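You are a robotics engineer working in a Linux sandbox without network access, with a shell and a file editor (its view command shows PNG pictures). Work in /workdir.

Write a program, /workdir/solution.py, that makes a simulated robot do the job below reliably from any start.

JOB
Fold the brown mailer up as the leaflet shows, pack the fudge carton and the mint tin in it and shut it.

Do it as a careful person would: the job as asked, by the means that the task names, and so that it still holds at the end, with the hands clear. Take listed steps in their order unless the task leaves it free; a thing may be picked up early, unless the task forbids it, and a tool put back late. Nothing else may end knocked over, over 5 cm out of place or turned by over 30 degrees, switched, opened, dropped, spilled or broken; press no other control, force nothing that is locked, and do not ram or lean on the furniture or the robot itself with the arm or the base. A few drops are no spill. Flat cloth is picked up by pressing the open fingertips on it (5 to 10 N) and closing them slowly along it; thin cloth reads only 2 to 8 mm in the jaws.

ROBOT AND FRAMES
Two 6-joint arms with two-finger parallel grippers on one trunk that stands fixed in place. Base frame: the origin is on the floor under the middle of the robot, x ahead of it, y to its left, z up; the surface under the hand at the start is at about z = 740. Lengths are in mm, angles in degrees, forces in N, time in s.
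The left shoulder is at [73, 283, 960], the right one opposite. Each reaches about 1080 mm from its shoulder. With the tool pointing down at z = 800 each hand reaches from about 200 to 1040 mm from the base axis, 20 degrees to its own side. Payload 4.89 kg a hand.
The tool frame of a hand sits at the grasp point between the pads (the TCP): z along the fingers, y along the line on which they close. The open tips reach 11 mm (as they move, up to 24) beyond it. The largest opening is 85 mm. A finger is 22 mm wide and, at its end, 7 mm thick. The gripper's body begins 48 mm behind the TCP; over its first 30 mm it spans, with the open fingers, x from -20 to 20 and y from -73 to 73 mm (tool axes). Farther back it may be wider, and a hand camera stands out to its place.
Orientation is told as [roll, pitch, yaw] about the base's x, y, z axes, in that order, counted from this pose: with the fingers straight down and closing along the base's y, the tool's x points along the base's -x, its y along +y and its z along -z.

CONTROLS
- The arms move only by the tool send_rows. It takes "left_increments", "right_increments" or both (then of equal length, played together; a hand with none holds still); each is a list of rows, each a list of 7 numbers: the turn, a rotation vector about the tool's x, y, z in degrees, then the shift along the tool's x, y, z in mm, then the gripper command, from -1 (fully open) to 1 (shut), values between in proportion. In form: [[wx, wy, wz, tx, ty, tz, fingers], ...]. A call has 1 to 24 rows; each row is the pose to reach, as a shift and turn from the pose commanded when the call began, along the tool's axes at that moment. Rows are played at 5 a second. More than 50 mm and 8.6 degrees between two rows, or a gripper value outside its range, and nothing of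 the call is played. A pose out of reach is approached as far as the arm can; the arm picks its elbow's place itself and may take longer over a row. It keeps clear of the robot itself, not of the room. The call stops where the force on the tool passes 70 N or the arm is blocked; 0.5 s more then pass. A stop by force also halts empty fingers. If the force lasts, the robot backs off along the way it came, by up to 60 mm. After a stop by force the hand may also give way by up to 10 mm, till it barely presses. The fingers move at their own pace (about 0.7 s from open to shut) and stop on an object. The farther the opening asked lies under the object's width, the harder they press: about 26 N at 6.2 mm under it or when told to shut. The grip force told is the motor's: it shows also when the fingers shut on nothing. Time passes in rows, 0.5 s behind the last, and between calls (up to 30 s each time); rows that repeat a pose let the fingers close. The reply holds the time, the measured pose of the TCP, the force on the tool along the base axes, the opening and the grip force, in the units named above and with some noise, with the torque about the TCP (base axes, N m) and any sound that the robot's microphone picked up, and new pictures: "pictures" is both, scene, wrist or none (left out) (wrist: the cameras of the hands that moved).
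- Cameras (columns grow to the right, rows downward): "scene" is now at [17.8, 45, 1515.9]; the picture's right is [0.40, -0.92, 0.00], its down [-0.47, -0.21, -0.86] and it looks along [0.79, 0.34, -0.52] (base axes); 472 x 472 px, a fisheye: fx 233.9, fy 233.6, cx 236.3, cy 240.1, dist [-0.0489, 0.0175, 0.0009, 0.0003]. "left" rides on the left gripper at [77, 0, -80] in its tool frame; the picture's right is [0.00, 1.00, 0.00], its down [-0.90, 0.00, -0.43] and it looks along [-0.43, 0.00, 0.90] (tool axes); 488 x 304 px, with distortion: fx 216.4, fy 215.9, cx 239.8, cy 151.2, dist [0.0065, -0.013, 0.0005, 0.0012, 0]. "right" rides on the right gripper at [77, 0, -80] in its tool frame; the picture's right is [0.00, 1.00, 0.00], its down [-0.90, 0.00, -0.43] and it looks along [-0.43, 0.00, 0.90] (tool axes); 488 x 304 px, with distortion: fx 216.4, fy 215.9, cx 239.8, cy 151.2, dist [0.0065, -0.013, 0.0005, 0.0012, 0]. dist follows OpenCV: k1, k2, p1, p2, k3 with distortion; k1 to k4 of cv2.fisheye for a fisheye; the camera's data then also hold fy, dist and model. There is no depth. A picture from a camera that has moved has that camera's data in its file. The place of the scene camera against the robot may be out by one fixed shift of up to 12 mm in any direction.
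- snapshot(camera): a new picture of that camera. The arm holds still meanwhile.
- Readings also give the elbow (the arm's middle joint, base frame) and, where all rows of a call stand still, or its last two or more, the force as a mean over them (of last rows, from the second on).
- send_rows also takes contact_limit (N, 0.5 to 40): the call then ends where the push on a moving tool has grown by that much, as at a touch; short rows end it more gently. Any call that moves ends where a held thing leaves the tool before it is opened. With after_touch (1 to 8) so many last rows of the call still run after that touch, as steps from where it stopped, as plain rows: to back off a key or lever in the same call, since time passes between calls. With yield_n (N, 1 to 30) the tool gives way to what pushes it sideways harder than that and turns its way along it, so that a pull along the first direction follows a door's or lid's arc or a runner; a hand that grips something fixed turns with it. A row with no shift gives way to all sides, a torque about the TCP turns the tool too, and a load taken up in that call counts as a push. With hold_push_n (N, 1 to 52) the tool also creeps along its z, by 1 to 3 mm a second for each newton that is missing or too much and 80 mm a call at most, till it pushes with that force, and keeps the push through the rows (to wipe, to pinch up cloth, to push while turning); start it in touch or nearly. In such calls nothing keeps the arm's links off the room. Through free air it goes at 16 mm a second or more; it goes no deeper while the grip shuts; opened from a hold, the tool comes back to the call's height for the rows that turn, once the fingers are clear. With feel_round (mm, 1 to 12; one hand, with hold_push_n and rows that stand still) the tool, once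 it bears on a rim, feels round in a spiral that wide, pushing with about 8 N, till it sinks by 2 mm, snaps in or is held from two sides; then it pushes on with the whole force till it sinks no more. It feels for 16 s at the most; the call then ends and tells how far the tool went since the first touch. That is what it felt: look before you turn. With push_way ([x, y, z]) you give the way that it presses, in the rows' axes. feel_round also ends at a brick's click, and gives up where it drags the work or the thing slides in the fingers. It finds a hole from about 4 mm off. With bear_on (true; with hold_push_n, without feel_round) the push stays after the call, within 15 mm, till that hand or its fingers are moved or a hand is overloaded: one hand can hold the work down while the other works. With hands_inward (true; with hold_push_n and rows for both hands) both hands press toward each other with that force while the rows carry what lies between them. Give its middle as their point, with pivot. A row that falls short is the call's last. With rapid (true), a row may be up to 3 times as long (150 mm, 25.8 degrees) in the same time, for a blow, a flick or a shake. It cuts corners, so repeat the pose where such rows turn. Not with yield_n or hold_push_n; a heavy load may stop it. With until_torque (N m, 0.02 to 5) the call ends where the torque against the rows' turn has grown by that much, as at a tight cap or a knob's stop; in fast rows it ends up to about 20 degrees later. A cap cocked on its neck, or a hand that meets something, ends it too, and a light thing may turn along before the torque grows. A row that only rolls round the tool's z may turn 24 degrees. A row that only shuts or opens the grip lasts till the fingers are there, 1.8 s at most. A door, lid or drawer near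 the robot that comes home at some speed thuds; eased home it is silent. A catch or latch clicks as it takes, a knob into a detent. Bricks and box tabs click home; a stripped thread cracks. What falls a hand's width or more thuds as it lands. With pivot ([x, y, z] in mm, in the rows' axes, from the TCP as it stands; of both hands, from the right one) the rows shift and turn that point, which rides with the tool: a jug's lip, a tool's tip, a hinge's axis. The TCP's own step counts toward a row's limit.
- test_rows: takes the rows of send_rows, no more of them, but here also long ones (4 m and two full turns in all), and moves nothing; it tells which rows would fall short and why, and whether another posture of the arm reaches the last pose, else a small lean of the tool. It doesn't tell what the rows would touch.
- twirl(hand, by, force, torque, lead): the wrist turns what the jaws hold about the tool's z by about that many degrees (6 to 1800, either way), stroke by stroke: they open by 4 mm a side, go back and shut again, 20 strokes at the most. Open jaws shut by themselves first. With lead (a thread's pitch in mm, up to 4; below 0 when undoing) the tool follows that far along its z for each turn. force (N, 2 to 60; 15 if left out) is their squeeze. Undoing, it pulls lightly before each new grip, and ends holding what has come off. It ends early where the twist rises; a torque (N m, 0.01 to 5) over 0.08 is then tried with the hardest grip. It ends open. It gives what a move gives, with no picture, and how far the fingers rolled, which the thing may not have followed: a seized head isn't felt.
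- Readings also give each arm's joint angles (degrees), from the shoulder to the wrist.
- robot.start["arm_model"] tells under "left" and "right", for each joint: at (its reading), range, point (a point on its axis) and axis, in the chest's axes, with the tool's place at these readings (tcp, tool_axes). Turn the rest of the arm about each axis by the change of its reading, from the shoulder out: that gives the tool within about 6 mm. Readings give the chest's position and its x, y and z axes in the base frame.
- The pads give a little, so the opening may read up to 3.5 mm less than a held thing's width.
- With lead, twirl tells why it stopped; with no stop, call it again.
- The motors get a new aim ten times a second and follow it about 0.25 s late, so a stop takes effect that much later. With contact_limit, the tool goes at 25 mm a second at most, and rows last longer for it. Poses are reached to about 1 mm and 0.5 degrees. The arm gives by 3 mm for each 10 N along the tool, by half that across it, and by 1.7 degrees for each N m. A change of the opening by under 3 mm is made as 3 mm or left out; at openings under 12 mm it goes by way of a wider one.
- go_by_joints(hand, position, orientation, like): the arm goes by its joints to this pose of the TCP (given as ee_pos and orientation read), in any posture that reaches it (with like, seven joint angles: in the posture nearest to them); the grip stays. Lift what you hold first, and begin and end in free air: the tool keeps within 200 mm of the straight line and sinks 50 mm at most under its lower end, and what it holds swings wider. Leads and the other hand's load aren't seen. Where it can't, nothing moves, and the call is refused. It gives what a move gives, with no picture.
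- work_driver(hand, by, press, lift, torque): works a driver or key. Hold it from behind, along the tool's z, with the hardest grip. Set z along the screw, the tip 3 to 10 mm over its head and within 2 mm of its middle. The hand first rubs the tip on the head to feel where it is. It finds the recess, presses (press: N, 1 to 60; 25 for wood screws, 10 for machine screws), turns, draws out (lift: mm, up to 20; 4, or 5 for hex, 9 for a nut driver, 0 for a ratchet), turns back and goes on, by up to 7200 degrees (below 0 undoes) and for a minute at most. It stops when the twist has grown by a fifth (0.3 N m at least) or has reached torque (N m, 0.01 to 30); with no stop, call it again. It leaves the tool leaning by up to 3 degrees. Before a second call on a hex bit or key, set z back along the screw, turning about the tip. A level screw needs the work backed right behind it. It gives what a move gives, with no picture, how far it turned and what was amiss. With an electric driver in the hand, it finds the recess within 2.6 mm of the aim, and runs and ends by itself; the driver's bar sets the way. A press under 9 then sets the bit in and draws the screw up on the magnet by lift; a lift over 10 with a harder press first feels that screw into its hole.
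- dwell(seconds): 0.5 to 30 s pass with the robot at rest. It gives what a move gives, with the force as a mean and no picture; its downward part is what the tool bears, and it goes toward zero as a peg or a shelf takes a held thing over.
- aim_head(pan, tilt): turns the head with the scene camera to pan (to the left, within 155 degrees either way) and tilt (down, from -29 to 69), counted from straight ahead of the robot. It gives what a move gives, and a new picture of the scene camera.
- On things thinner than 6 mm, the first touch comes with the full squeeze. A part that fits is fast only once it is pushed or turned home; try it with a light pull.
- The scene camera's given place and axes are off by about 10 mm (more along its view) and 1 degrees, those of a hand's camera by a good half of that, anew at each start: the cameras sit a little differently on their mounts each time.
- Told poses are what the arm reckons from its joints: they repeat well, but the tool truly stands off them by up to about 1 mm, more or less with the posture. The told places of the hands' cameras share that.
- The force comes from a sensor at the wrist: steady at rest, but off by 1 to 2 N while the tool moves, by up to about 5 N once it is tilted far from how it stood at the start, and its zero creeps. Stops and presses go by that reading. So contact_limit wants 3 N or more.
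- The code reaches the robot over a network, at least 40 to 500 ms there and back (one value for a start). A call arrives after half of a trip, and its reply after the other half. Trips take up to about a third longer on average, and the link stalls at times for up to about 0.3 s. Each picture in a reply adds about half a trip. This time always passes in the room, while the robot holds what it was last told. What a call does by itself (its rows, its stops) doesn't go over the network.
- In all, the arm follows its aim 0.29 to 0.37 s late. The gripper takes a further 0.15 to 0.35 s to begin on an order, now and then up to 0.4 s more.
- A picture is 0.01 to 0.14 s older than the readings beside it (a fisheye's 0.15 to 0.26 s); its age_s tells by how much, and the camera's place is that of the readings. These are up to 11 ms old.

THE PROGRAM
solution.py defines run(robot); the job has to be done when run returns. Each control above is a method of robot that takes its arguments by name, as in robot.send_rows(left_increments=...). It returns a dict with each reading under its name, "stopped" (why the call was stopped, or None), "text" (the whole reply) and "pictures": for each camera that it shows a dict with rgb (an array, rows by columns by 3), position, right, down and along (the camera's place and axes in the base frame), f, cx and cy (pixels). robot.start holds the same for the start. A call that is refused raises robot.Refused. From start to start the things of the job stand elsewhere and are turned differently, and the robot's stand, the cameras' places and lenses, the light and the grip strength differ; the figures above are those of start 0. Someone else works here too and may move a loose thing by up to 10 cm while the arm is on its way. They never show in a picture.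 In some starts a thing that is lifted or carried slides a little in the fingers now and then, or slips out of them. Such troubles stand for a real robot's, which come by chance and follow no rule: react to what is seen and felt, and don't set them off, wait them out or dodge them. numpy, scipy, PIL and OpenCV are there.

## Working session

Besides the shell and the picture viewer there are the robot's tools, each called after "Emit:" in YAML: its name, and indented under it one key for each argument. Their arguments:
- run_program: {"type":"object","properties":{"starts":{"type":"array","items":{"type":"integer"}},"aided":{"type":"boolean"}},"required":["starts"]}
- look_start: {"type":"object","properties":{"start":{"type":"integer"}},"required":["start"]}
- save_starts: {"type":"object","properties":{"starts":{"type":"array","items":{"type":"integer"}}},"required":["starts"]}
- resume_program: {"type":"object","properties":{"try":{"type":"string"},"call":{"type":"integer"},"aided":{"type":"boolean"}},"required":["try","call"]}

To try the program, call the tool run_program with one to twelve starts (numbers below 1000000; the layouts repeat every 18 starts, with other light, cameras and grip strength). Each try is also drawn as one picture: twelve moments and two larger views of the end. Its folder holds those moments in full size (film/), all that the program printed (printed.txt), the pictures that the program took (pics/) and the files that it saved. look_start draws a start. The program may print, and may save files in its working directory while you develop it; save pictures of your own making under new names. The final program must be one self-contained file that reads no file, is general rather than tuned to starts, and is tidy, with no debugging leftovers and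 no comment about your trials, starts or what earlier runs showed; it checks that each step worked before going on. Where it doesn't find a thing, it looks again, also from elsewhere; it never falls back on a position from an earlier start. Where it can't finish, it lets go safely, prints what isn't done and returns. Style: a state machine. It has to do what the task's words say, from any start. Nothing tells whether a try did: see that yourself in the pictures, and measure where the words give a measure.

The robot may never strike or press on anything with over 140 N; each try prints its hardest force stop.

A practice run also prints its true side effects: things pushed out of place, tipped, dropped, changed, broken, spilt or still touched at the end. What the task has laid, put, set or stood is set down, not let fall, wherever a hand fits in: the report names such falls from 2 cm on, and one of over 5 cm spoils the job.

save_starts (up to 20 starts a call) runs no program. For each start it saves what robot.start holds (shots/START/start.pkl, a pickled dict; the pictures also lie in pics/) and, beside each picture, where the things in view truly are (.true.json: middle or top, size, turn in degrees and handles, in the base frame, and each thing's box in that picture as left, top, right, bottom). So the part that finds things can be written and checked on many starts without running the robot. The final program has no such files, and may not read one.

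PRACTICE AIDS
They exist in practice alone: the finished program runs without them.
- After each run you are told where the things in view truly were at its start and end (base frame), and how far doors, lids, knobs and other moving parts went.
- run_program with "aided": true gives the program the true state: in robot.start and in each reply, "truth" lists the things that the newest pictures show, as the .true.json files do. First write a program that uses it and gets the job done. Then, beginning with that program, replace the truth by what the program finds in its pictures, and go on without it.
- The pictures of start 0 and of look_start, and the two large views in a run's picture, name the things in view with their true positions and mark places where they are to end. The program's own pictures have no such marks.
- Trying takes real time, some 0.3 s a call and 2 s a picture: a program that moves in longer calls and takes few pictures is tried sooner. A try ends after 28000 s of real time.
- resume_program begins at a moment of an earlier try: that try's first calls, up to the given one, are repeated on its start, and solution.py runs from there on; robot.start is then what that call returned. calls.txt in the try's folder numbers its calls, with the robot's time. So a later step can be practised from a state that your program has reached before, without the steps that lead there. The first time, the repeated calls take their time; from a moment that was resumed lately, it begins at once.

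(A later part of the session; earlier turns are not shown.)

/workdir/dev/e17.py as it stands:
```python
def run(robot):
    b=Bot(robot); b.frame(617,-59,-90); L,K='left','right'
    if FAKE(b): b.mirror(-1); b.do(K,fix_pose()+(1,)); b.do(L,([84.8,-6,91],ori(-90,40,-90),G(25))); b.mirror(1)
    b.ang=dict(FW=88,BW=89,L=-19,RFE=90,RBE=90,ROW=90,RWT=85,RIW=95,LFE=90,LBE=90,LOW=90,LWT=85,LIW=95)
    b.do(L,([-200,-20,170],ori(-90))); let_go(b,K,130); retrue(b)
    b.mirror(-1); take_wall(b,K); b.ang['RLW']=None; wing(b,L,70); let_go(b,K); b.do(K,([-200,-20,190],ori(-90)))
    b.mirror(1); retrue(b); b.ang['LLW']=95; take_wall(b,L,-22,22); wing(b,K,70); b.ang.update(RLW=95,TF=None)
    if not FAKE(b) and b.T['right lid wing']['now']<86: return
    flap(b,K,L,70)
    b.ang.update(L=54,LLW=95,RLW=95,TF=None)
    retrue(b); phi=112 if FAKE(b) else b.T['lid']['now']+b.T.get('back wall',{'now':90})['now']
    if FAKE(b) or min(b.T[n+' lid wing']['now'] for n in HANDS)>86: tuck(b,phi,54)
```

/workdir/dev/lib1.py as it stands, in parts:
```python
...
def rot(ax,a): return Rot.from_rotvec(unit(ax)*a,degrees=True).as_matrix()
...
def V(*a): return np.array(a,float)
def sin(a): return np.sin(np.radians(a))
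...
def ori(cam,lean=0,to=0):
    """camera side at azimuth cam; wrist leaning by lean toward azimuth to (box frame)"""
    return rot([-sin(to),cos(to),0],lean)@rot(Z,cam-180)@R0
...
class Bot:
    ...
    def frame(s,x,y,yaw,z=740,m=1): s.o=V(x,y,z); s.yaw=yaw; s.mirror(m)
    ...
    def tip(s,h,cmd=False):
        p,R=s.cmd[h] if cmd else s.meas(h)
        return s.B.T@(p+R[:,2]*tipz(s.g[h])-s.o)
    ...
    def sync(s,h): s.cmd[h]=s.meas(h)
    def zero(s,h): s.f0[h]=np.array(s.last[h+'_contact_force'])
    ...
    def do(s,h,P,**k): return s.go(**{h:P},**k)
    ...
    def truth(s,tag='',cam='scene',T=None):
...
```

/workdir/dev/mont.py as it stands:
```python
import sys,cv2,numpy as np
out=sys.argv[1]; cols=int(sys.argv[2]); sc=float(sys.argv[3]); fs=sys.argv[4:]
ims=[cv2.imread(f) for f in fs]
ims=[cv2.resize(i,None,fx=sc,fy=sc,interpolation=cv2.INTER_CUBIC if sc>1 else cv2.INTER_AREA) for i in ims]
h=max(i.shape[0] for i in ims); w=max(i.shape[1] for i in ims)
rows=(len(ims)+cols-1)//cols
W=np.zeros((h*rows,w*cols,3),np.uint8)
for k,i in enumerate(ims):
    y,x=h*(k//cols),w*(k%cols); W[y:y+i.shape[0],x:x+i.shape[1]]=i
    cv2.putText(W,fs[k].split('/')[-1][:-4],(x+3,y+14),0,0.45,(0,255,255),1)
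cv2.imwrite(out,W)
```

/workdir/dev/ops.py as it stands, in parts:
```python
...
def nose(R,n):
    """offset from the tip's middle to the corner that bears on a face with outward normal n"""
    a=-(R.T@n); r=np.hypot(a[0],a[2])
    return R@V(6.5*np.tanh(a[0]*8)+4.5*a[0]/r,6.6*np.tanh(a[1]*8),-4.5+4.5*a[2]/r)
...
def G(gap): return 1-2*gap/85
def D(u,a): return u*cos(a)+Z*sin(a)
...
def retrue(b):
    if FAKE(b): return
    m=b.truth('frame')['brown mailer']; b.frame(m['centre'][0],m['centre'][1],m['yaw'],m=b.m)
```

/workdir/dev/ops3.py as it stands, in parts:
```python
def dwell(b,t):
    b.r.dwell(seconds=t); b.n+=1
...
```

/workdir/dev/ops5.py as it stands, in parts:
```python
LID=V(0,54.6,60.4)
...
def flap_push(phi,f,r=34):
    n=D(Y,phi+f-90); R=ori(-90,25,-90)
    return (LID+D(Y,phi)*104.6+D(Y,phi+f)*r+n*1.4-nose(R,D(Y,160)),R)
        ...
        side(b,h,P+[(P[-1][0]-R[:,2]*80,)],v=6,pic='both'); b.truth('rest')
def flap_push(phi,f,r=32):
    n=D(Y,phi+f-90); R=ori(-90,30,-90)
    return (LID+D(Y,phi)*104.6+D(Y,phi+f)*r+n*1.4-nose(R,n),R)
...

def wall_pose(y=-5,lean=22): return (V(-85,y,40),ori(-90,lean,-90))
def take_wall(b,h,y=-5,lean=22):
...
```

Emit:
resume_program:
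  try: "029_start0"
  call: 210
  aided: true

```text
start 0: the program ran to its end; ended at 562 s after 80 calls; force stops 0; side effects: none; picture: runs/034_start0/film.png
truly, at the start (base frame, mm): brown mailer middle [685.0, 101.0, 741.0], turned 168.0 degrees; fudge carton middle [743.0, 352.0, 749.0], turned 175.0 degrees; brown mailer inside top [684.0, 97.0, 743.0], turned 168.0 degrees; mint tin middle [812.0, -246.0, 749.0], turned 172.0 degrees; brown mailer tuck flap middle [632.0, -137.0, 741.0], turned to -0.0 degrees (shut 90.0, open 0.0); brown mailer left lid wing middle [745.0, -83.0, 741.0], turned to 0.0 degrees (shut 90.0, open 0.0); brown mailer lid middle [649.0, -61.0, 741.0], turned to -0.0 degrees (shut 90.0, open 0.0); brown mailer right front ear middle [596.0, 204.0, 741.0], turned to -0.0 degrees (shut 90.0, open 0.0); brown mailer front wall middle [703.0, 182.0, 741.0], turned to 0.0 degrees (shut 90.0, open 0.0); brown mailer left back ear middle [773.0, -3.0, 741.0], turned to 0.0 degrees (shut 90.0, open 0.0); brown mailer right lid wing middle [553.0, -40.0, 741.0], turned to 0.0 degrees (shut 90.0, open 0.0); brown mailer back wall middle [667.0, 19.0, 741.0], turned to -0.0 degrees (shut 90.0, open 0.0); brown mailer right outer wall middle [570.0, 126.0, 741.0], turned to -0.0 degrees (shut 90.0, open 0.0); brown mailer left front ear middle [809.0, 158.0, 741.0], turned to -0.0 degrees (shut 90.0, open 0.0); brown mailer right wall top middle [538.0, 133.0, 741.0], turned to -0.0 degrees (shut 90.0, open 0.0); brown mailer right inner wall middle [506.0, 140.0, 741.0], turned to -0.0 degrees (shut 90.0, open 0.0)
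truly, at the end (base frame, mm): brown mailer middle [649.0, -57.0, 741.0], turned -88.0 degrees; fudge carton middle [743.0, 352.0, 749.0], turned 175.0 degrees; brown mailer inside top [653.0, -57.0, 743.0], turned -88.0 degrees; mint tin middle [812.0, -246.0, 749.0], turned 172.0 degrees; brown mailer tuck flap middle [593.0, -59.0, 855.0], turned to 54.0 degrees (shut 90.0, open 0.0); brown mailer lid middle [659.0, -56.0, 832.0], turned to 52.3 degrees (shut 90.0, open 0.0); brown mailer front wall middle [595.0, -59.0, 771.0], turned to 90.7 degrees (shut 90.0, open 0.0); brown mailer left lid wing middle [643.0, 19.0, 815.0], turned to 92.8 degrees (shut 90.0, open 0.0); brown mailer left wall top middle [646.0, 28.0, 800.0], turned to 90.9 degrees (shut 90.0, open 0.0); brown mailer right wall top middle [652.0, -142.0, 801.0], turned to 78.3 degrees (shut 90.0, open 0.0); brown mailer left inner wall middle [646.0, 25.0, 771.0], turned to 88.5 degrees (shut 90.0, open 0.0); brown mailer right inner wall middle [652.0, -138.0, 773.0], turned to 100.9 degrees (shut 90.0, open 0.0); brown mailer left outer wall middle [645.0, 32.0, 771.0], turned to 89.5 degrees (shut 90.0, open 0.0); brown mailer right outer wall middle [652.0, -145.0, 771.0], turned to 89.7 degrees (shut 90.0, open 0.0); brown mailer back wall middle [702.0, -55.0, 771.0], turned to 91.2 degrees (shut 90.0, open 0.0); leaflet middle [1099.0, 23.0, 873.0], turned -87.0 degrees
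truly, parts that move: brown mailer tuck flap turns from 90 (shut) to 0 (open) degrees: -0 at the start, -0 to 106.5 on the way, 54 at the end; brown mailer left lid wing turns from 90 (shut) to 0 (open) degrees: 0 at the start, 0 to 158.9 on the way, 92.8 at the end; brown mailer lid turns from 90 (shut) to 0 (open) degrees: -0 at the start, -30.2 to 86.4 on the way, 52.3 at the end; brown mailer right front ear turns from 90 (shut) to 0 (open) degrees: -0 at the start, -0 to -0 on the way, -0 at the end; brown mailer front wall turns from 90 (shut) to 0 (open) degrees: 0 at the start, 0 to 91.3 on the way, 90.7 at the end; brown mailer left back ear turns from 90 (shut) to 0 (open) degrees: 0 at the start, 0 to 90 on the way, 90 at the end; brown mailer right lid wing turns from 90 (shut) to 0 (open) degrees: 0 at the start, -0.1 to 157.8 on the way, 92.1 at the end; brown mailer back wall turns from 90 (shut) to 0 (open) degrees: -0 at the start, -0 to 91.3 on the way, 91.2 at the end
0., 0., 2.]), 0.0, 0) BW=90 FW=90 LIW=88 LLW=93 LOW=90 LWT=92 L=-20 RIW=101 RLW=92 ROW=90 RWT=78
[46] flap bent R tip[ 30.1  88.7 155.4] cmd[ 30.   90.  153.7] F[-2.3 -0.5  1.7] gap 3.2  
  TRUTH  (array([0., 0., 2.]), 0.0, 0) BW=88 FW=90 LIW=88 LLW=93 LOW=90 LWT=92 L=-30 RIW=101 RLW=92 ROW=90 RWT=78 TF=106
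[48] 102 R tip[ 30.3  11.2 174.9] cmd[ 30.   11.7 174. ] F[0.2 0.6 2.1] gap 2.9  
  TRUTH  (array([-1.,  0.,  2.]), 0.0, 0) BW=91 FW=90 LIW=88 LLW=93 LOW=90 LWT=92 L=9 RIW=101 RLW=92 ROW=90 RWT=78 TF=52
  TRUTH  (array([-1., -1.,  1.]), 0.0, 0) BW=91 FW=90 LIW=88 LLW=93 LOW=90 LWT=91 L=8 RIW=101 RLW=92 ROW=90 RWT=78 TF=53
[53] 144 R tip[ 29.1 -54.3 124.7] cmd[ 30.  -54.  123.6] F[-2.2 -0.4  2.4] gap 2.9  
  TRUTH  (array([-2.,  3.,  1.]), 0.0, 0) BW=91 FW=90 LIW=88 LLW=93 LOW=90 LWT=91 L=52 RIW=101 RLW=92 ROW=90 RWT=78 TF=34
  TRUTH rest (array([-1.,  8.,  1.]), -1.0, 0) BW=91 FW=90 LIW=88 LLW=93 LOW=90 LWT=91 L=26 RIW=101 RLW=92 ROW=90 RWT=78 TF=50
  TRUTH frame (array([-1.,  8.,  1.]), -1.0, 0) BW=91 FW=90 LIW=88 LLW=93 LOW=90 LWT=91 L=26 RIW=101 RLW=92 ROW=90 RWT=78 TF=50
[63] (128, 58) R tip[  0.2 -34.3 145.2] cmd[ -0.  -34.4 144.7] F[-0.6  1.6  1. ] gap 0.0  
  TRUTH  (array([ 1.1, -4. ,  1. ]), 2.0, 0) BW=91 FW=90 LIW=88 LLW=93 LOW=90 LWT=91 L=38 RIW=101 RLW=92 ROW=90 RWT=78 TF=57
[65] (142, 82) R tip[  0.2 -58.6 101.1] cmd[ -0.  -58.1  99.8] F[-1.1 -0.3  1.4] gap 0.0  
  TRUTH  (array([ 1.1, -3. ,  1. ]), 2.0, 0) BW=91 FW=90 LLW=93 LOW=90 LWT=91 L=61 RIW=101 ROW=90 RWT=78 TF=62
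[67] (147, 110) R tip[  0.  -52.4  82. ] cmd[ -0.  -49.5  80.4] F[ 0.1 -8.3  4.3] gap 0.0  
  TRUTH  (array([ 1.1, -3. , 13. ]), 3.0, 12) BW=90 FW=90 LLW=93 LOW=90 LWT=91 L=84 RIW=101 ROW=90 RWT=78 TF=62
[69] (160, 104) R tip[  2.  -59.3  61. ] cmd[ -0.  -56.3  57.8] F[  5.  -10.5   8.8] gap 0.0  
  TRUTH  (array([-0.1,  3. ,  1. ]), 4.0, 0) BW=88 FW=91 LIW=88 LLW=93 LOW=90 LWT=91 L=86 RIW=101 ROW=90 RWT=78 TF=57
  TRUTH let go (array([ 1.1, -3. ,  1. ]), 3.0, 0) BW=90 FW=91 LIW=88 LLW=93 LOW=90 LWT=91 L=50 RIW=101 ROW=90 RWT=78 TF=56
[74] pressed R tip[  0.1 -40.1  62.8] cmd[  0. -40.  62.] F[-0.3  0.6  2.3] gap 0.0  
  TRUTH  (array([-0.4, 24. ,  1. ]), 3.0, 0) BW=91 FW=91 LIW=88 LLW=93 LOW=90 LWT=91 L=86 RIW=101 ROW=90 RWT=78 TF=54
  TRUTH end (array([-0.4, 24. ,  1. ]), 3.0, 0) BW=91 FW=91 LIW=88 LLW=93 LOW=90 LWT=91 L=52 RIW=101 ROW=90 RWT=78 TF=54
  TRUTH end (array([-0.4, 24. ,  1. ]), 3.0, 0) BW=91 FW=91 LIW=88 LLW=93 LOW=90 LWT=91 L=52 RIW=101 ROW=90 RWT=78 TF=54
```

```bash
cd /workdir; cat > dev/pr <<'E'
#!/bin/bash
cut -c1-170 /workdir/runs/$1*/printed.txt | sed 's/[LR][BF]E=[89][0-9] *//g; s/[LR][IO]W=\(8\|9\|10\)[0-9] *//g; s/[LR]WT=[789][0-9] *//g; s/[BF]W=\(89\|90\|91\) *//g; s/array//; s/TRUTH//' | sed -n "${2:-1},${3:-200}p"
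E
chmod +x dev/pr; dev/pr 034 1 44
```

```text
   frame (([-1.,  0.,  1.]), 0.0, 0) L=-19 
[5] wall R tip[-85.3  -4.2  39.8] cmd[-85.  -5.  40.] F[ 0.4 -0.6 -1.1] gap 9.7  
[7] wing L tip[ 99.5  74.9 116.9] cmd[ 99.   75.1 116.8] F[-1.2 -1.   0.6] gap 2.9  
    (([0., 0., 2.]), 0.0, 0) L=-20 
[9] wing bent L tip[ 70.4  55.  124.7] cmd[ 70.2  55.5 123.9] F[-0.6 -0.4 -0.6] gap 2.9  
    (([0., 0., 2.]), 0.0, 0) LLW=107 L=-20 
   free (([0., 0., 2.]), 0.0, 0) LLW=56 L=-20 
[13] plough 90 L tip[ 83.5  65.5 113.5] cmd[ 82.9  65.4 113.9] F[ 0.8 -1.1  1.1] gap 39.2  
    (([0., 0., 2.]), 0.0, 1) LLW=92 L=-16 
[15] plough 135 L tip[ 61.2  62.7 114.8] cmd[ 60.6  63.  114.8] F[ 0.5 -1.5  1.3] gap 24.1  
    (([-0.,  1.,  3.]), 0.0, 1) LLW=135 L=-18 
[17] plough 160 L tip[ 53.3  68.  112.9] cmd[ 52.8  68.1 112.9] F[ 0.3 -1.   0.9] gap 13.7  
    (([-0.,  1.,  3.]), 0.0, 1) LLW=159 L=-19 
   rest (([0., 0., 2.]), 0.0, 0) LLW=93 L=-16 
   frame (([0., 0., 1.]), 0.0, 0) LLW=93 L=-16 
[26] wall L tip[-85.6 -21.8  39.2] cmd[-85. -22.  40.] F[-0.  -0.3  0.3] gap 9.7  
[28] wing R tip[ 98.7  75.  117.1] cmd[ 99.   75.1 116.8] F[-1.  -0.5  0. ] gap 2.9  
    (([-1.,  0.,  2.]), 0.0, 0) LLW=93 L=-20 
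[30] wing bent R tip[ 70.   55.2 125.2] cmd[ 70.2  55.5 123.9] F[ 0.1 -1.9  1.4] gap 3.2  
    (([0., 0., 2.]), 0.0, 0) LLW=93 L=-20 
   free (([0., 0., 2.]), 0.0, 0) LLW=93 L=-20 RLW=56 
[34] plough 90 R tip[ 83.3  65.8 114. ] cmd[ 82.9  65.4 113.9] F[ 1.4  0.2 -0.4] gap 40.3  
    (([0., 0., 3.]), 0.0, 1) LLW=93 L=-16 
[36] plough 135 R tip[ 61.1  63.1 115. ] cmd[ 60.6  63.  114.8] F[ 2.1  0.1 -0.3] gap 24.5  
    (([-1.,  1.,  3.]), 1.0, 1) LLW=93 L=-18 RLW=134 
[38] plough 160 R tip[ 53.1  67.9 113.5] cmd[ 52.8  68.1 112.9] F[ 1.8  0.4 -0.3] gap 14.0  
    (([-1.,  1.,  3.]), 1.0, 1) LLW=93 L=-19 RLW=158 
   rest (([0., 0., 2.]), 0.0, 0) LLW=93 L=-16 RLW=92 
[44] flap R tip[ 30.2  98.5 181.4] cmd[ 30.   98.6 181.2] F[1.1 0.4 0. ] gap 3.2  
    (([0., 0., 2.]), 0.0, 0) LLW=93 L=-20 RLW=92 
[46] flap bent R tip[ 30.1  88.7 155.4] cmd[ 30.   90.  153.7] F[-2.3 -0.5  1.7] gap 3.2  
    (([0., 0., 2.]), 0.0, 0) BW=88 LLW=93 L=-30 RLW=92 TF=106
[48] 102 R tip[ 30.3  11.2 174.9] cmd[ 30.   11.7 174. ] F[0.2 0.6 2.1] gap 2.9  
    (([-1.,  0.,  2.]), 0.0, 0) LLW=93 L=9 RLW=92 TF=52
    (([-1., -1.,  1.]), 0.0, 0) LLW=93 L=8 RLW=92 TF=53
[53] 144 R tip[ 29.1 -54.3 124.7] cmd[ 30.  -54.  123.6] F[-2.2 -0.4  2.4] gap 2.9  
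    (([-2.,  3.,  1.]), 0.0, 0) LLW=93 L=52 RLW=92 TF=34
   rest (([-1.,  8.,  1.]), -1.0, 0) LLW=93 L=26 RLW=92 TF=50
   frame (([-1.,  8.,  1.]), -1.0, 0) LLW=93 L=26 RLW=92 TF=50
[63] (128, 58) R tip[  0.2 -34.3 145.2] cmd[ -0.  -34.4 144.7] F[-0.6  1.6  1. ] gap 0.0  
    (([ 1.1, -4. ,  1. ]), 2.0, 0) LLW=93 L=38 RLW=92 TF=57
[65] (142, 82) R tip[  0.2 -58.6 101.1] cmd[ -0.  -58.1  99.8] F[-1.1 -0.3  1.4] gap 0.0  
    (([ 1.1, -3. ,  1. ]), 2.0, 0) LLW=93 L=61 TF=62
[67] (147, 110) R tip[  0.  -52.4  82. ] cmd[ -0.  -49.5  80.4] F[ 0.1 -8.3  4.3] gap 0.0  
```

```bash
cd /workdir/dev
grep -n "" ../runs/034_start0/calls.txt | sed -n 264,272p; python3 - <<'E'
s=open('ops5.py').read()
i=s.index('def flap_push(phi,f,r=32)'); j=s.index('def wall_pose')
s=s[:i]+'''def flap_push(phi,f,r=46):
    n=D(Y,phi+f-90); R=ori(-90,12,-90); t=np.radians(phi+f-192)
    r=r-6.5*np.tanh(8*np.sin(t))-4.5*t
    return (LID+D(Y,phi)*104.6+D(Y,phi+f)*r+n*1.4-nose(R,n),R)
def tuck(b,phi,f):
    L,K='left','right'; R=ori(90,24,90)
    b.do(L,[([-200,60,170],ori(135),-1),([0,125,130],R,-1),([0,85,50],),(None,)],v=30); b.sync(L)
    b.do(L,[([0,66,50],R),(None,)],v=8)
    p,R=flap_push(phi,f)
    b.do(K,[([150,-80,200],ori(-45,25,-45),1),(p+V(0,-10,40),R),(None,)]); b.sync(K); b.zero(K); b.zero(L)
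    for P in(((phi,f),(128,f+2)),((136,68),(140,84)),((143,98),(146,111)),((152,111),(158,106))):
        b.do(K,[flap_push(*a) for a in P]+[(None,)],v=5,log=str(P[-1]),pic='wrist'); b.truth()
    p=b.tip(K,True); b.do(K,[(p+V(0,-15,5),),(p+V(0,-25,70),)],v=12); b.truth('let go')
    b.do(L,[([0,85,50],),([0,125,130],),([-200,60,170],ori(150))])
    b.do(K,[([0,-35,130],ori(-90)),([0,-38,80],),([0,-42,60],),(None,)],v=8,log='pressed'); b.truth()
    dwell(b,8); b.do(K,([0,-60,150],),pic='both'); b.truth('end'); dwell(b,20); b.truth('end')
'''+s[j:]
open('ops5.py','w').write(s)
open('e18.py','w').write('''def run(robot):
    b=Bot(robot); b.frame(624,-57,-91); L,K='left','right'
    if FAKE(b): b.do(L,([-220,-20,170],ori(-135))); b.do(K,([120,-90,230],ori(-90,20,-90)))
    b.ang=dict(FW=88,BW=89,L=54,RFE=90,RBE=90,ROW=90,RWT=85,RIW=95,LFE=90,LBE=90,LOW=90,LWT=85,LIW=95,LLW=93,RLW=93,TF=None)
    retrue(b); tuck(b,117,50)
''')
E
./mk lib1.py model.py ops.py ops2.py ops3.py ops4.py ops5.py e18.py; python3 off.py 0
```

```text
264:264 500.6 s dwell
265:265 500.8 s snapshot
266:266 507.0 s send_rows
267:267 508.6 s send_rows
268:268 508.7 s snapshot
269:269 508.9 s snapshot
270:270 514.5 s send_rows
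271:271 515.6 s send_rows
272:272 519.0 s send_rows
   CHECK call 3: 50 Lknuckle-L+6 left unreachable
  step  7
  step  8
  step  9
  step  10
  step let go 11
   CHECK call 12: 9 Larm-table left unreachable left j1 limit left j3 limit
   CHECK call 13: 6 Rlink-L+6
  step  13
   CHECK call 14: 9 Larm-table
  step end 15
  step end 16
worst (np.float64(6.052144741272568), 'Rlink-L+6', 13) t 40 {'left': array([  13.,  111.,    0.,  -84.,   27.,   90., -108.]), 'right': array([ 23.,  23.,   0.,  97., 120.,  90.,  24.])}
```

```bash
cd /workdir/dev; python3 - <<'E'
s=open('ops5.py').read()
s=s.replace("R=ori(90,24,90)","R=ori(90,12,90)").replace("[0,125,130]","[0,100,110]").replace("([0,66,50],R)","([0,66.5,48],R)").replace("[0,85,50]","[0,85,48]").replace("([0,-35,130],ori(-90)),","([0,-35,150],ori(-90)),")
s=s.replace("([-200,60,170],ori(135),-1),([0,100","([-180,70,150],ori(135),-1),([0,100").replace("([-200,60,170],ori(150))","([-200,60,150],ori(150))")
open('ops5.py','w').write(s)
E
./mk lib1.py model.py ops.py ops2.py ops3.py ops4.py ops5.py e18.py; python3 off.py 0
```

```text
   CHECK call 5: -4 Rhand-Larm
   CHECK call 6: -8 Rhand-Larm
  step  6
   CHECK call 7: 11 Rhand-Larm
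  step  7
  step  8
  step  9
  step let go 10
   CHECK call 12: 6 Rlink-L+6
  step  12
   CHECK call 13: 12 Rknuckle-L+6
  step end 14
  step end 15
worst (np.float64(-7.833806157757145), 'Rhand-Larm', 6) t 39 {'left': array([  13.,   32.,    0.,   85.,  117.,   90., -108.]), 'right': array([ 23.,  23.,   0.,  97., 120.,  90.,  24.])}
```

```bash
cd /workdir/dev; python3 - <<'E'
s=open('ops5.py').read()
s=s.replace("R=ori(90,12,90)","R=rot(Y,-7)@ori(90,14,90)").replace("R=ori(-90,12,-90); t=","R=rot(Y,16)@ori(-90,12,-90); t=")
s=s.replace("+n*1.4-nose(R,n),R)\ndef tuck","+n*1.4-nose(R,n),R)\ndef tuck")
open('ops5.py','w').write(s)
E
./mk lib1.py model.py ops.py ops2.py ops3.py ops4.py ops5.py e18.py; python3 off.py 0
```

```text
  step  7
  step  8
  step  9
  step  10
  step let go 11
   CHECK call 13: 6 Rlink-L+6
  step  13
   CHECK call 14: 12 Rknuckle-L+6
  step end 15
  step end 16
worst (np.float64(6.0521447412725715), 'Rlink-L+6', 13) t 41 {'left': array([  13.,   32.,    0.,   85.,  117.,   90., -108.]), 'right': array([ 23.,  23.,   0.,  97., 120.,  90.,  24.])}
```

Emit:
resume_program:
  try: "034_start0"
  call: 268
  aided: true

```text
start 0: the program ran to its end; ended at 575 s after 23 calls; force stops 0; side effects: none; picture: runs/035_start0/film.png
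truly, at the start (base frame, mm): brown mailer middle [685.0, 101.0, 741.0], turned 168.0 degrees; fudge carton middle [743.0, 352.0, 749.0], turned 175.0 degrees; brown mailer inside top [684.0, 97.0, 743.0], turned 168.0 degrees; mint tin middle [812.0, -246.0, 749.0], turned 172.0 degrees; brown mailer tuck flap middle [632.0, -137.0, 741.0], turned to -0.0 degrees (shut 90.0, open 0.0); brown mailer left lid wing middle [745.0, -83.0, 741.0], turned to 0.0 degrees (shut 90.0, open 0.0); brown mailer lid middle [649.0, -61.0, 741.0], turned to -0.0 degrees (shut 90.0, open 0.0); brown mailer right front ear middle [596.0, 204.0, 741.0], turned to -0.0 degrees (shut 90.0, open 0.0); brown mailer front wall middle [703.0, 182.0, 741.0], turned to 0.0 degrees (shut 90.0, open 0.0); brown mailer left back ear middle [773.0, -3.0, 741.0], turned to 0.0 degrees (shut 90.0, open 0.0); brown mailer right lid wing middle [553.0, -40.0, 741.0], turned to 0.0 degrees (shut 90.0, open 0.0); brown mailer back wall middle [667.0, 19.0, 741.0], turned to -0.0 degrees (shut 90.0, open 0.0); brown mailer right outer wall middle [570.0, 126.0, 741.0], turned to -0.0 degrees (shut 90.0, open 0.0); brown mailer left front ear middle [809.0, 158.0, 741.0], turned to -0.0 degrees (shut 90.0, open 0.0); brown mailer right wall top middle [538.0, 133.0, 741.0], turned to -0.0 degrees (shut 90.0, open 0.0); brown mailer right inner wall middle [506.0, 140.0, 741.0], turned to -0.0 degrees (shut 90.0, open 0.0)
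truly, at the end (base frame, mm): brown mailer middle [652.0, -59.0, 741.0], turned -91.0 degrees; fudge carton middle [743.0, 352.0, 749.0], turned 175.0 degrees; brown mailer inside top [656.0, -59.0, 743.0], turned -91.0 degrees; mint tin middle [812.0, -246.0, 749.0], turned 172.0 degrees; brown mailer tuck flap middle [631.0, -58.0, 894.0], turned to 62.4 degrees (shut 90.0, open 0.0); brown mailer lid middle [681.0, -59.0, 847.0], turned to 26.5 degrees (shut 90.0, open 0.0); brown mailer left lid wing middle [663.0, 17.0, 838.0], turned to 92.8 degrees (shut 90.0, open 0.0); brown mailer right lid wing middle [660.0, -135.0, 838.0], turned to 92.1 degrees (shut 90.0, open 0.0); brown mailer front wall middle [598.0, -58.0, 771.0], turned to 89.6 degrees (shut 90.0, open 0.0); brown mailer left wall top middle [653.0, 27.0, 800.0], turned to 90.9 degrees (shut 90.0, open 0.0); brown mailer right wall top middle [650.0, -144.0, 801.0], turned to 78.3 degrees (shut 90.0, open 0.0); brown mailer left outer wall middle [654.0, 30.0, 771.0], turned to 89.5 degrees (shut 90.0, open 0.0); brown mailer left front ear middle [623.0, 27.0, 770.0], turned to 89.5 degrees (shut 90.0, open 0.0); brown mailer left inner wall middle [653.0, 23.0, 771.0], turned to 88.5 degrees (shut 90.0, open 0.0); brown mailer right inner wall middle [651.0, -140.0, 773.0], turned to 100.8 degrees (shut 90.0, open 0.0); brown mailer right outer wall middle [650.0, -147.0, 771.0], turned to 89.6 degrees (shut 90.0, open 0.0)
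truly, parts that move: brown mailer tuck flap turns from 90 (shut) to 0 (open) degrees: -0 at the start, -0 to 113.6 on the way, 62.4 at the end; brown mailer left lid wing turns from 90 (shut) to 0 (open) degrees: 0 at the start, 0 to 158.9 on the way, 92.8 at the end; brown mailer lid turns from 90 (shut) to 0 (open) degrees: -0 at the start, -30.2 to 52.6 on the way, 26.5 at the end; brown mailer right front ear turns from 90 (shut) to 0 (open) degrees: -0 at the start, -0 to 89.5 on the way, 89.5 at the end; brown mailer front wall turns from 90 (shut) to 0 (open) degrees: 0 at the start, 0 to 89.6 on the way, 89.6 at the end; brown mailer left back ear turns from 90 (shut) to 0 (open) degrees: 0 at the start, 0 to 90 on the way, 89.5 at the end; brown mailer right lid wing turns from 90 (shut) to 0 (open) degrees: 0 at the start, -0.1 to 157.8 on the way, 92.1 at the end; brown mailer back wall turns from 90 (shut) to 0 (open) degrees: -0 at the start, -0 to 91.3 on the way, 91.2 at the end
  TRUTH frame (array([-0.,  1.,  1.]), 0.0, 0) FW=90 LBE=90 LFE=90 LIW=88 LLW=93 LOW=90 LWT=91 L=26 RIW=101 RLW=92 ROW=90 RWT=78 TF=50
[6] (128, 52) R tip[ -5.5 -56.4 147.9] cmd[ -5.8 -56.  147.3] F[-1.4  1.   0.6] gap 0.0  
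  TRUTH  (array([0., 0., 1.]), 0.0, 0) BW=91 FW=90 LIW=88 LLW=93 LOW=90 LWT=91 L=34 RIW=101 RLW=92 ROW=90 RWT=78 TF=56
[8] (140, 84) R tip[ -7.2 -62.  103.1] cmd[ -6.5 -61.7 102.1] F[-0.7 -1.7  2.3] gap 0.0  
  TRUTH  (array([0., 0., 1.]), 0.0, 0) BW=91 FW=90 LIW=88 LLW=93 LOW=90 LWT=91 L=47 RIW=101 RLW=92 ROW=90 RWT=78 TF=88
[10] (146, 111) R tip[ -4.8 -51.7  82.8] cmd[ -4.2 -51.   81.9] F[-1.6 -2.3  2.6] gap 0.0  
  TRUTH  (array([1., 1., 1.]), 0.0, 0) BW=91 FW=90 LIW=88 LLW=93 LOW=90 LWT=91 L=53 RIW=101 RLW=92 ROW=90 RWT=78 TF=114
[12] (158, 106) R tip[ -3.  -57.4  61.8] cmd[ -2.9 -57.2  61.4] F[-0.3  0.2  0.7] gap 0.0  
  TRUTH  (array([1., 0., 1.]), 0.0, 0) BW=91 FW=90 LFE=90 LIW=88 LLW=93 LOW=90 LWT=91 L=28 RFE=90 RIW=101 RLW=92 RWT=78 TF=63
  TRUTH let go (array([1., 0., 1.]), 0.0, 0) BW=91 FW=90 LIW=88 LLW=93 LOW=90 LWT=91 L=28 RIW=101 RLW=92 ROW=90 RWT=78 TF=63
[17] pressed R tip[ -1.  -42.2  60.6] cmd[ -0. -42.  60.] F[-0.9  0.7  0.6] gap 0.0  
  TRUTH  (array([ 1.5, 27. ,  1. ]), 0.0, 0) FW=90 LFE=90 LIW=88 LLW=93 LOW=90 LWT=91 L=26 RFE=90 RIW=101 RLW=92 RWT=78 TF=62
  TRUTH end (array([ 1.5, 27. ,  1. ]), 0.0, 0) FW=90 LFE=90 LIW=88 LLW=93 LOW=90 LWT=91 L=26 RIW=101 RLW=92 ROW=90 RWT=78 TF=62
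  TRUTH end (array([ 1.5, 27. ,  1. ]), 0.0, 0) FW=90 LFE=90 LIW=88 LLW=93 LOW=90 LWT=91 L=26 RIW=101 RLW=92 ROW=90 RWT=78 TF=62
```

```bash
cd /workdir/dev
python3 - <<'E'
s=open('ops5.py').read()
i=s.index('def flap_push(phi,f,r=46)'); j=s.index('def wall_pose')
s=s[:i]+'''def straddle(p,axis,gap,side):
    """p: the end of the front (side 1) or rear (side -1) finger's pad"""
    R=rot(X,axis-90)@ori(0,16,0)
    return (p+side*D(Y,axis-90)*gap/2+D(Y,axis)*2,R,G(gap))
def flap_push(phi,f,r=35,gap=43):
    axis=max(110,phi-36); n=phi+f-90
    return straddle(LID+D(Y,phi)*104.6+D(Y,phi+f)*r+D(Y,n)*(1.4+6.6*max(0,sin(axis-n))),axis,gap,1)
def lid_push(phi,axis,gap,q=32):
    return straddle(LID+D(Y,phi)*(104.6-q)+D(Y,phi-90)*1.4,axis,gap,-1)
def tuck(b,phi,f):
    L,K='left','right'; R=rot(Y,-7)@ori(90,14,90)
    b.do(L,[([-180,70,150],ori(135),-1),([0,100,110],R,-1),([0,85,48],),(None,)],v=30); b.sync(L)
    b.do(L,[([0,66.5,48],R),(None,)],v=8)
    p,R,g=flap_push(phi,f)
    b.do(K,[([150,-80,200],ori(-45,25,-45),g),(p+V(0,-10,40),R),(None,)]); b.sync(K); b.zero(K); b.zero(L)
    for P in(((phi,f),(128,f+2)),((136,68),(140,84)),((143,98),(146,111)),((152,112),(158,111))):
        b.do(K,[flap_push(*a) for a in P]+[(None,)],v=5,log=str(P[-1]),pic='wrist'); b.truth()
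    for P in(((159,122,56),(162,115,66)),((170,105,70),(178,100,70)),((183,100,70),)):
        b.do(K,[lid_push(*a) for a in P]+[(None,)],v=5,log=str(P[-1]),pic='wrist'); b.truth()
    dwell(b,8); b.do(K,[(b.tip(K,True)+Z*20,),([150,-60,170],)],v=20,pic='both'); b.truth('end')
    b.do(L,[([0,85,48],),([0,100,110],),([-200,60,150],ori(150))]); dwell(b,20); b.truth('end')
'''+s[j:]
open('ops5.py','w').write(s)
E
./mk lib1.py model.py ops.py ops2.py ops3.py ops4.py ops5.py e18.py; python3 off.py 0
```

```text
  step  7
  step  8
  step  9
   CHECK call 10: 7 Rlink-L+6
  step  10
   CHECK call 11: 6 Rlink-L+6
  step  11
   CHECK call 12: 6 Rlink-L+6
  step  12
   CHECK call 13: 6 Rlink-L+6
  step  13
   CHECK call 14: 7 Rlink-L+6
  step end 15
  step end 17
worst (np.float64(6.23348462004409), 'Rlink-L+6', 12) t 40 {'left': array([  13.,   32.,    0.,   85.,  117.,   90., -108.]), 'right': array([  1.,   8.,   0., 121., 139.,  74., -88.])}
```

Emit:
resume_program:
  try: "034_start0"
  call: 268
  aided: true

```text
start 0: the program ran to its end; ended at 574 s after 25 calls; force stops 0; side effects: none; picture: runs/036_start0/film.png
truly, at the start (base frame, mm): brown mailer middle [685.0, 101.0, 741.0], turned 168.0 degrees; fudge carton middle [743.0, 352.0, 749.0], turned 175.0 degrees; brown mailer inside top [684.0, 97.0, 743.0], turned 168.0 degrees; mint tin middle [812.0, -246.0, 749.0], turned 172.0 degrees; brown mailer tuck flap middle [632.0, -137.0, 741.0], turned to -0.0 degrees (shut 90.0, open 0.0); brown mailer left lid wing middle [745.0, -83.0, 741.0], turned to 0.0 degrees (shut 90.0, open 0.0); brown mailer lid middle [649.0, -61.0, 741.0], turned to -0.0 degrees (shut 90.0, open 0.0); brown mailer right front ear middle [596.0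, 204.0, 741.0], turned to -0.0 degrees (shut 90.0, open 0.0); brown mailer front wall middle [703.0, 182.0, 741.0], turned to 0.0 degrees (shut 90.0, open 0.0); brown mailer left back ear middle [773.0, -3.0, 741.0], turned to 0.0 degrees (shut 90.0, open 0.0); brown mailer right lid wing middle [553.0, -40.0, 741.0], turned to 0.0 degrees (shut 90.0, open 0.0); brown mailer back wall middle [667.0, 19.0, 741.0], turned to -0.0 degrees (shut 90.0, open 0.0); brown mailer right outer wall middle [570.0, 126.0, 741.0], turned to -0.0 degrees (shut 90.0, open 0.0); brown mailer left front ear middle [809.0, 158.0, 741.0], turned to -0.0 degrees (shut 90.0, open 0.0); brown mailer right wall top middle [538.0, 133.0, 741.0], turned to -0.0 degrees (shut 90.0, open 0.0); brown mailer right inner wall middle [506.0, 140.0, 741.0], turned to -0.0 degrees (shut 90.0, open 0.0)
truly, at the end (base frame, mm): brown mailer middle [623.0, -58.0, 741.0], turned -91.0 degrees; fudge carton middle [743.0, 352.0, 749.0], turned 175.0 degrees; mint tin middle [812.0, -246.0, 749.0], turned 172.0 degrees; brown mailer right wall top middle [621.0, -143.0, 801.0], turned to 78.3 degrees (shut 90.0, open 0.0); brown mailer left wall top middle [624.0, 27.0, 800.0], turned to 90.9 degrees (shut 90.0, open 0.0); brown mailer right outer wall middle [621.0, -146.0, 771.0], turned to 89.6 degrees (shut 90.0, open 0.0); brown mailer right lid wing middle [623.0, -134.0, 777.0], turned to 92.1 degrees (shut 90.0, open 0.0); brown mailer right inner wall middle [622.0, -139.0, 773.0], turned to 100.9 degrees (shut 90.0, open 0.0); brown mailer left outer wall middle [624.0, 31.0, 771.0], turned to 89.5 degrees (shut 90.0, open 0.0); brown mailer left lid wing middle [625.0, 18.0, 777.0], turned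 to 92.8 degrees (shut 90.0, open 0.0); brown mailer left inner wall middle [624.0, 24.0, 771.0], turned to 88.5 degrees (shut 90.0, open 0.0); brown mailer lid middle [623.0, -58.0, 798.0], turned to 91.5 degrees (shut 90.0, open 0.0); brown mailer front wall middle [568.0, -57.0, 771.0], turned to 89.3 degrees (shut 90.0, open 0.0); brown mailer tuck flap middle [571.0, -57.0, 770.0], turned to 88.1 degrees (shut 90.0, open 0.0); brown mailer back wall middle [676.0, -59.0, 771.0], turned to 91.0 degrees (shut 90.0, open 0.0); leaflet middle [1099.0, 23.0, 873.0], turned -87.0 degrees
truly, parts that move: brown mailer tuck flap turns from 90 (shut) to 0 (open) degrees: -0 at the start, -0 to 109.8 on the way, 88.1 at the end; brown mailer left lid wing turns from 90 (shut) to 0 (open) degrees: 0 at the start, 0 to 92.8 on the way, 92.8 at the end; brown mailer lid turns from 90 (shut) to 0 (open) degrees: -0 at the start, -0 to 91.5 on the way, 91.5 at the end; brown mailer right front ear turns from 90 (shut) to 0 (open) degrees: -0 at the start, -0 to 89.5 on the way, 89.5 at the end; brown mailer front wall turns from 90 (shut) to 0 (open) degrees: 0 at the start, 0 to 89.6 on the way, 89.3 at the end; brown mailer left back ear turns from 90 (shut) to 0 (open) degrees: 0 at the start, 0 to 0 on the way, 0 at the end; brown mailer right lid wing turns from 90 (shut) to 0 (open) degrees: 0 at the start, 0 to 92.1 on the way, 92.1 at the end; brown mailer back wall turns from 90 (shut) to 0 (open) degrees: -0 at the start, -0 to 91.3 on the way, 91 at the end
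  TRUTH frame (array([-0.,  1.,  1.]), 0.0, 0) BW=91 FW=90 LIW=88 LLW=93 LOW=90 LWT=91 L=26 RIW=101 RLW=92 ROW=90 RWT=78 TF=50
[6] (128, 52) R tip[  0.4 -25.3 156. ] cmd[  0.  -25.3 155.7] F[-0.6  0.3  0.4] gap 42.8  
  TRUTH  (array([0., 0., 2.]), 0.0, 0) BW=91 FW=90 LLW=93 LOW=90 LWT=91 L=36 RFE=90 RIW=101 RLW=92 ROW=90 RWT=78 TF=54
[8] (140, 84) R tip[ -0.3 -32.7 114. ] cmd[  0.  -32.2 113.6] F[-0.5 -1.2  1.9] gap 43.2  
  TRUTH  (array([0., 0., 1.]), 0.0, 0) BW=91 FW=90 LLW=93 LOW=90 LWT=91 L=50 RFE=90 RIW=101 RLW=92 ROW=90 RWT=78 TF=84
[10] (146, 111) R tip[  0.1 -23.   94.3] cmd[ -0.  -21.8  94.3] F[ 0.2 -2.9  2.2] gap 43.6  
  TRUTH  (array([-0.,  1.,  1.]), 0.0, 0) BW=91 FW=90 LLW=93 LOW=90 LWT=91 L=56 RFE=90 RIW=101 RLW=92 ROW=90 RWT=78 TF=110
[12] (158, 111) R tip[  0.4 -28.5  77.3] cmd[ -0.  -27.2  77.7] F[-1.4 -2.   1.9] gap 43.6  
  TRUTH  (array([1., 1., 1.]), 0.0, 0) BW=91 FW=90 LIW=88 LLW=93 LOW=90 LWT=91 L=68 RFE=90 RIW=101 RLW=92 ROW=90 RWT=78 TF=110
[14] (162, 115, 66) R tip[  0.4 -44.7  73.2] cmd[ -0.  -44.8  72. ] F[-0.3 -0.1  2.4] gap 67.0  
  TRUTH  (array([ 1., -1.,  1.]), 0.0, 0) BW=91 FW=90 LLW=93 LOW=90 LWT=91 L=69 RFE=90 RIW=101 RLW=92 ROW=90 RWT=78 TF=104
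[16] (178, 100, 70) R tip[  0.3 -53.2  61. ] cmd[  0.  -52.7  60.2] F[0.1 0.  3. ] gap 69.8  
  TRUTH  (array([ 1., -2.,  1.]), 0.0, 0) BW=91 FW=89 LLW=93 LOW=90 LWT=91 L=87 RFE=90 RIW=101 RLW=92 ROW=90 RWT=78 TF=93
[18] (183, 100, 70) R tip[  0.2 -53.3  55.6] cmd[  0.  -52.8  53.9] F[-0.5  0.1  5.1] gap 70.6  
  TRUTH  (array([ 1., -2.,  1.]), 0.0, 0) BW=91 FW=89 LIW=88 LLW=93 LOW=90 LWT=91 L=91 RFE=90 RIW=101 RLW=92 ROW=90 RWT=78 TF=88
  TRUTH end (array([ 1., -2.,  1.]), 0.0, 0) BW=91 FW=89 LIW=88 LLW=93 LOW=90 LWT=91 L=92 RIW=101 RLW=92 ROW=90 RWT=78 TF=88
  TRUTH end (array([ 1., -2.,  1.]), 0.0, 0) BW=91 FW=89 LIW=88 LLW=93 LOW=90 LWT=91 L=92 RIW=101 RLW=92 ROW=90 RWT=78 TF=88
```

```bash
cd /workdir/dev
ls ../runs/036_start0/pics | grep png | tr '\n' ' '; cd ../runs/036_start0/pics; python3 /workdir/dev/mont.py /workdir/m.png 3 1 $(ls *right.png | sed -n '1p;3p;4p;6p;8p') $(ls *scene.png | tail -1)
```

```text
323_scene.png 324_scene.png 329_right.png 330_scene.png 331_right.png 332_scene.png 333_right.png 334_scene.png 335_right.png 336_scene.png 337_right.png 338_scene.png 339_right.png 340_scene.png 341_right.png 342_scene.png 344_right.png 344_scene.png 345_scene.png 348_scene.png 
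```

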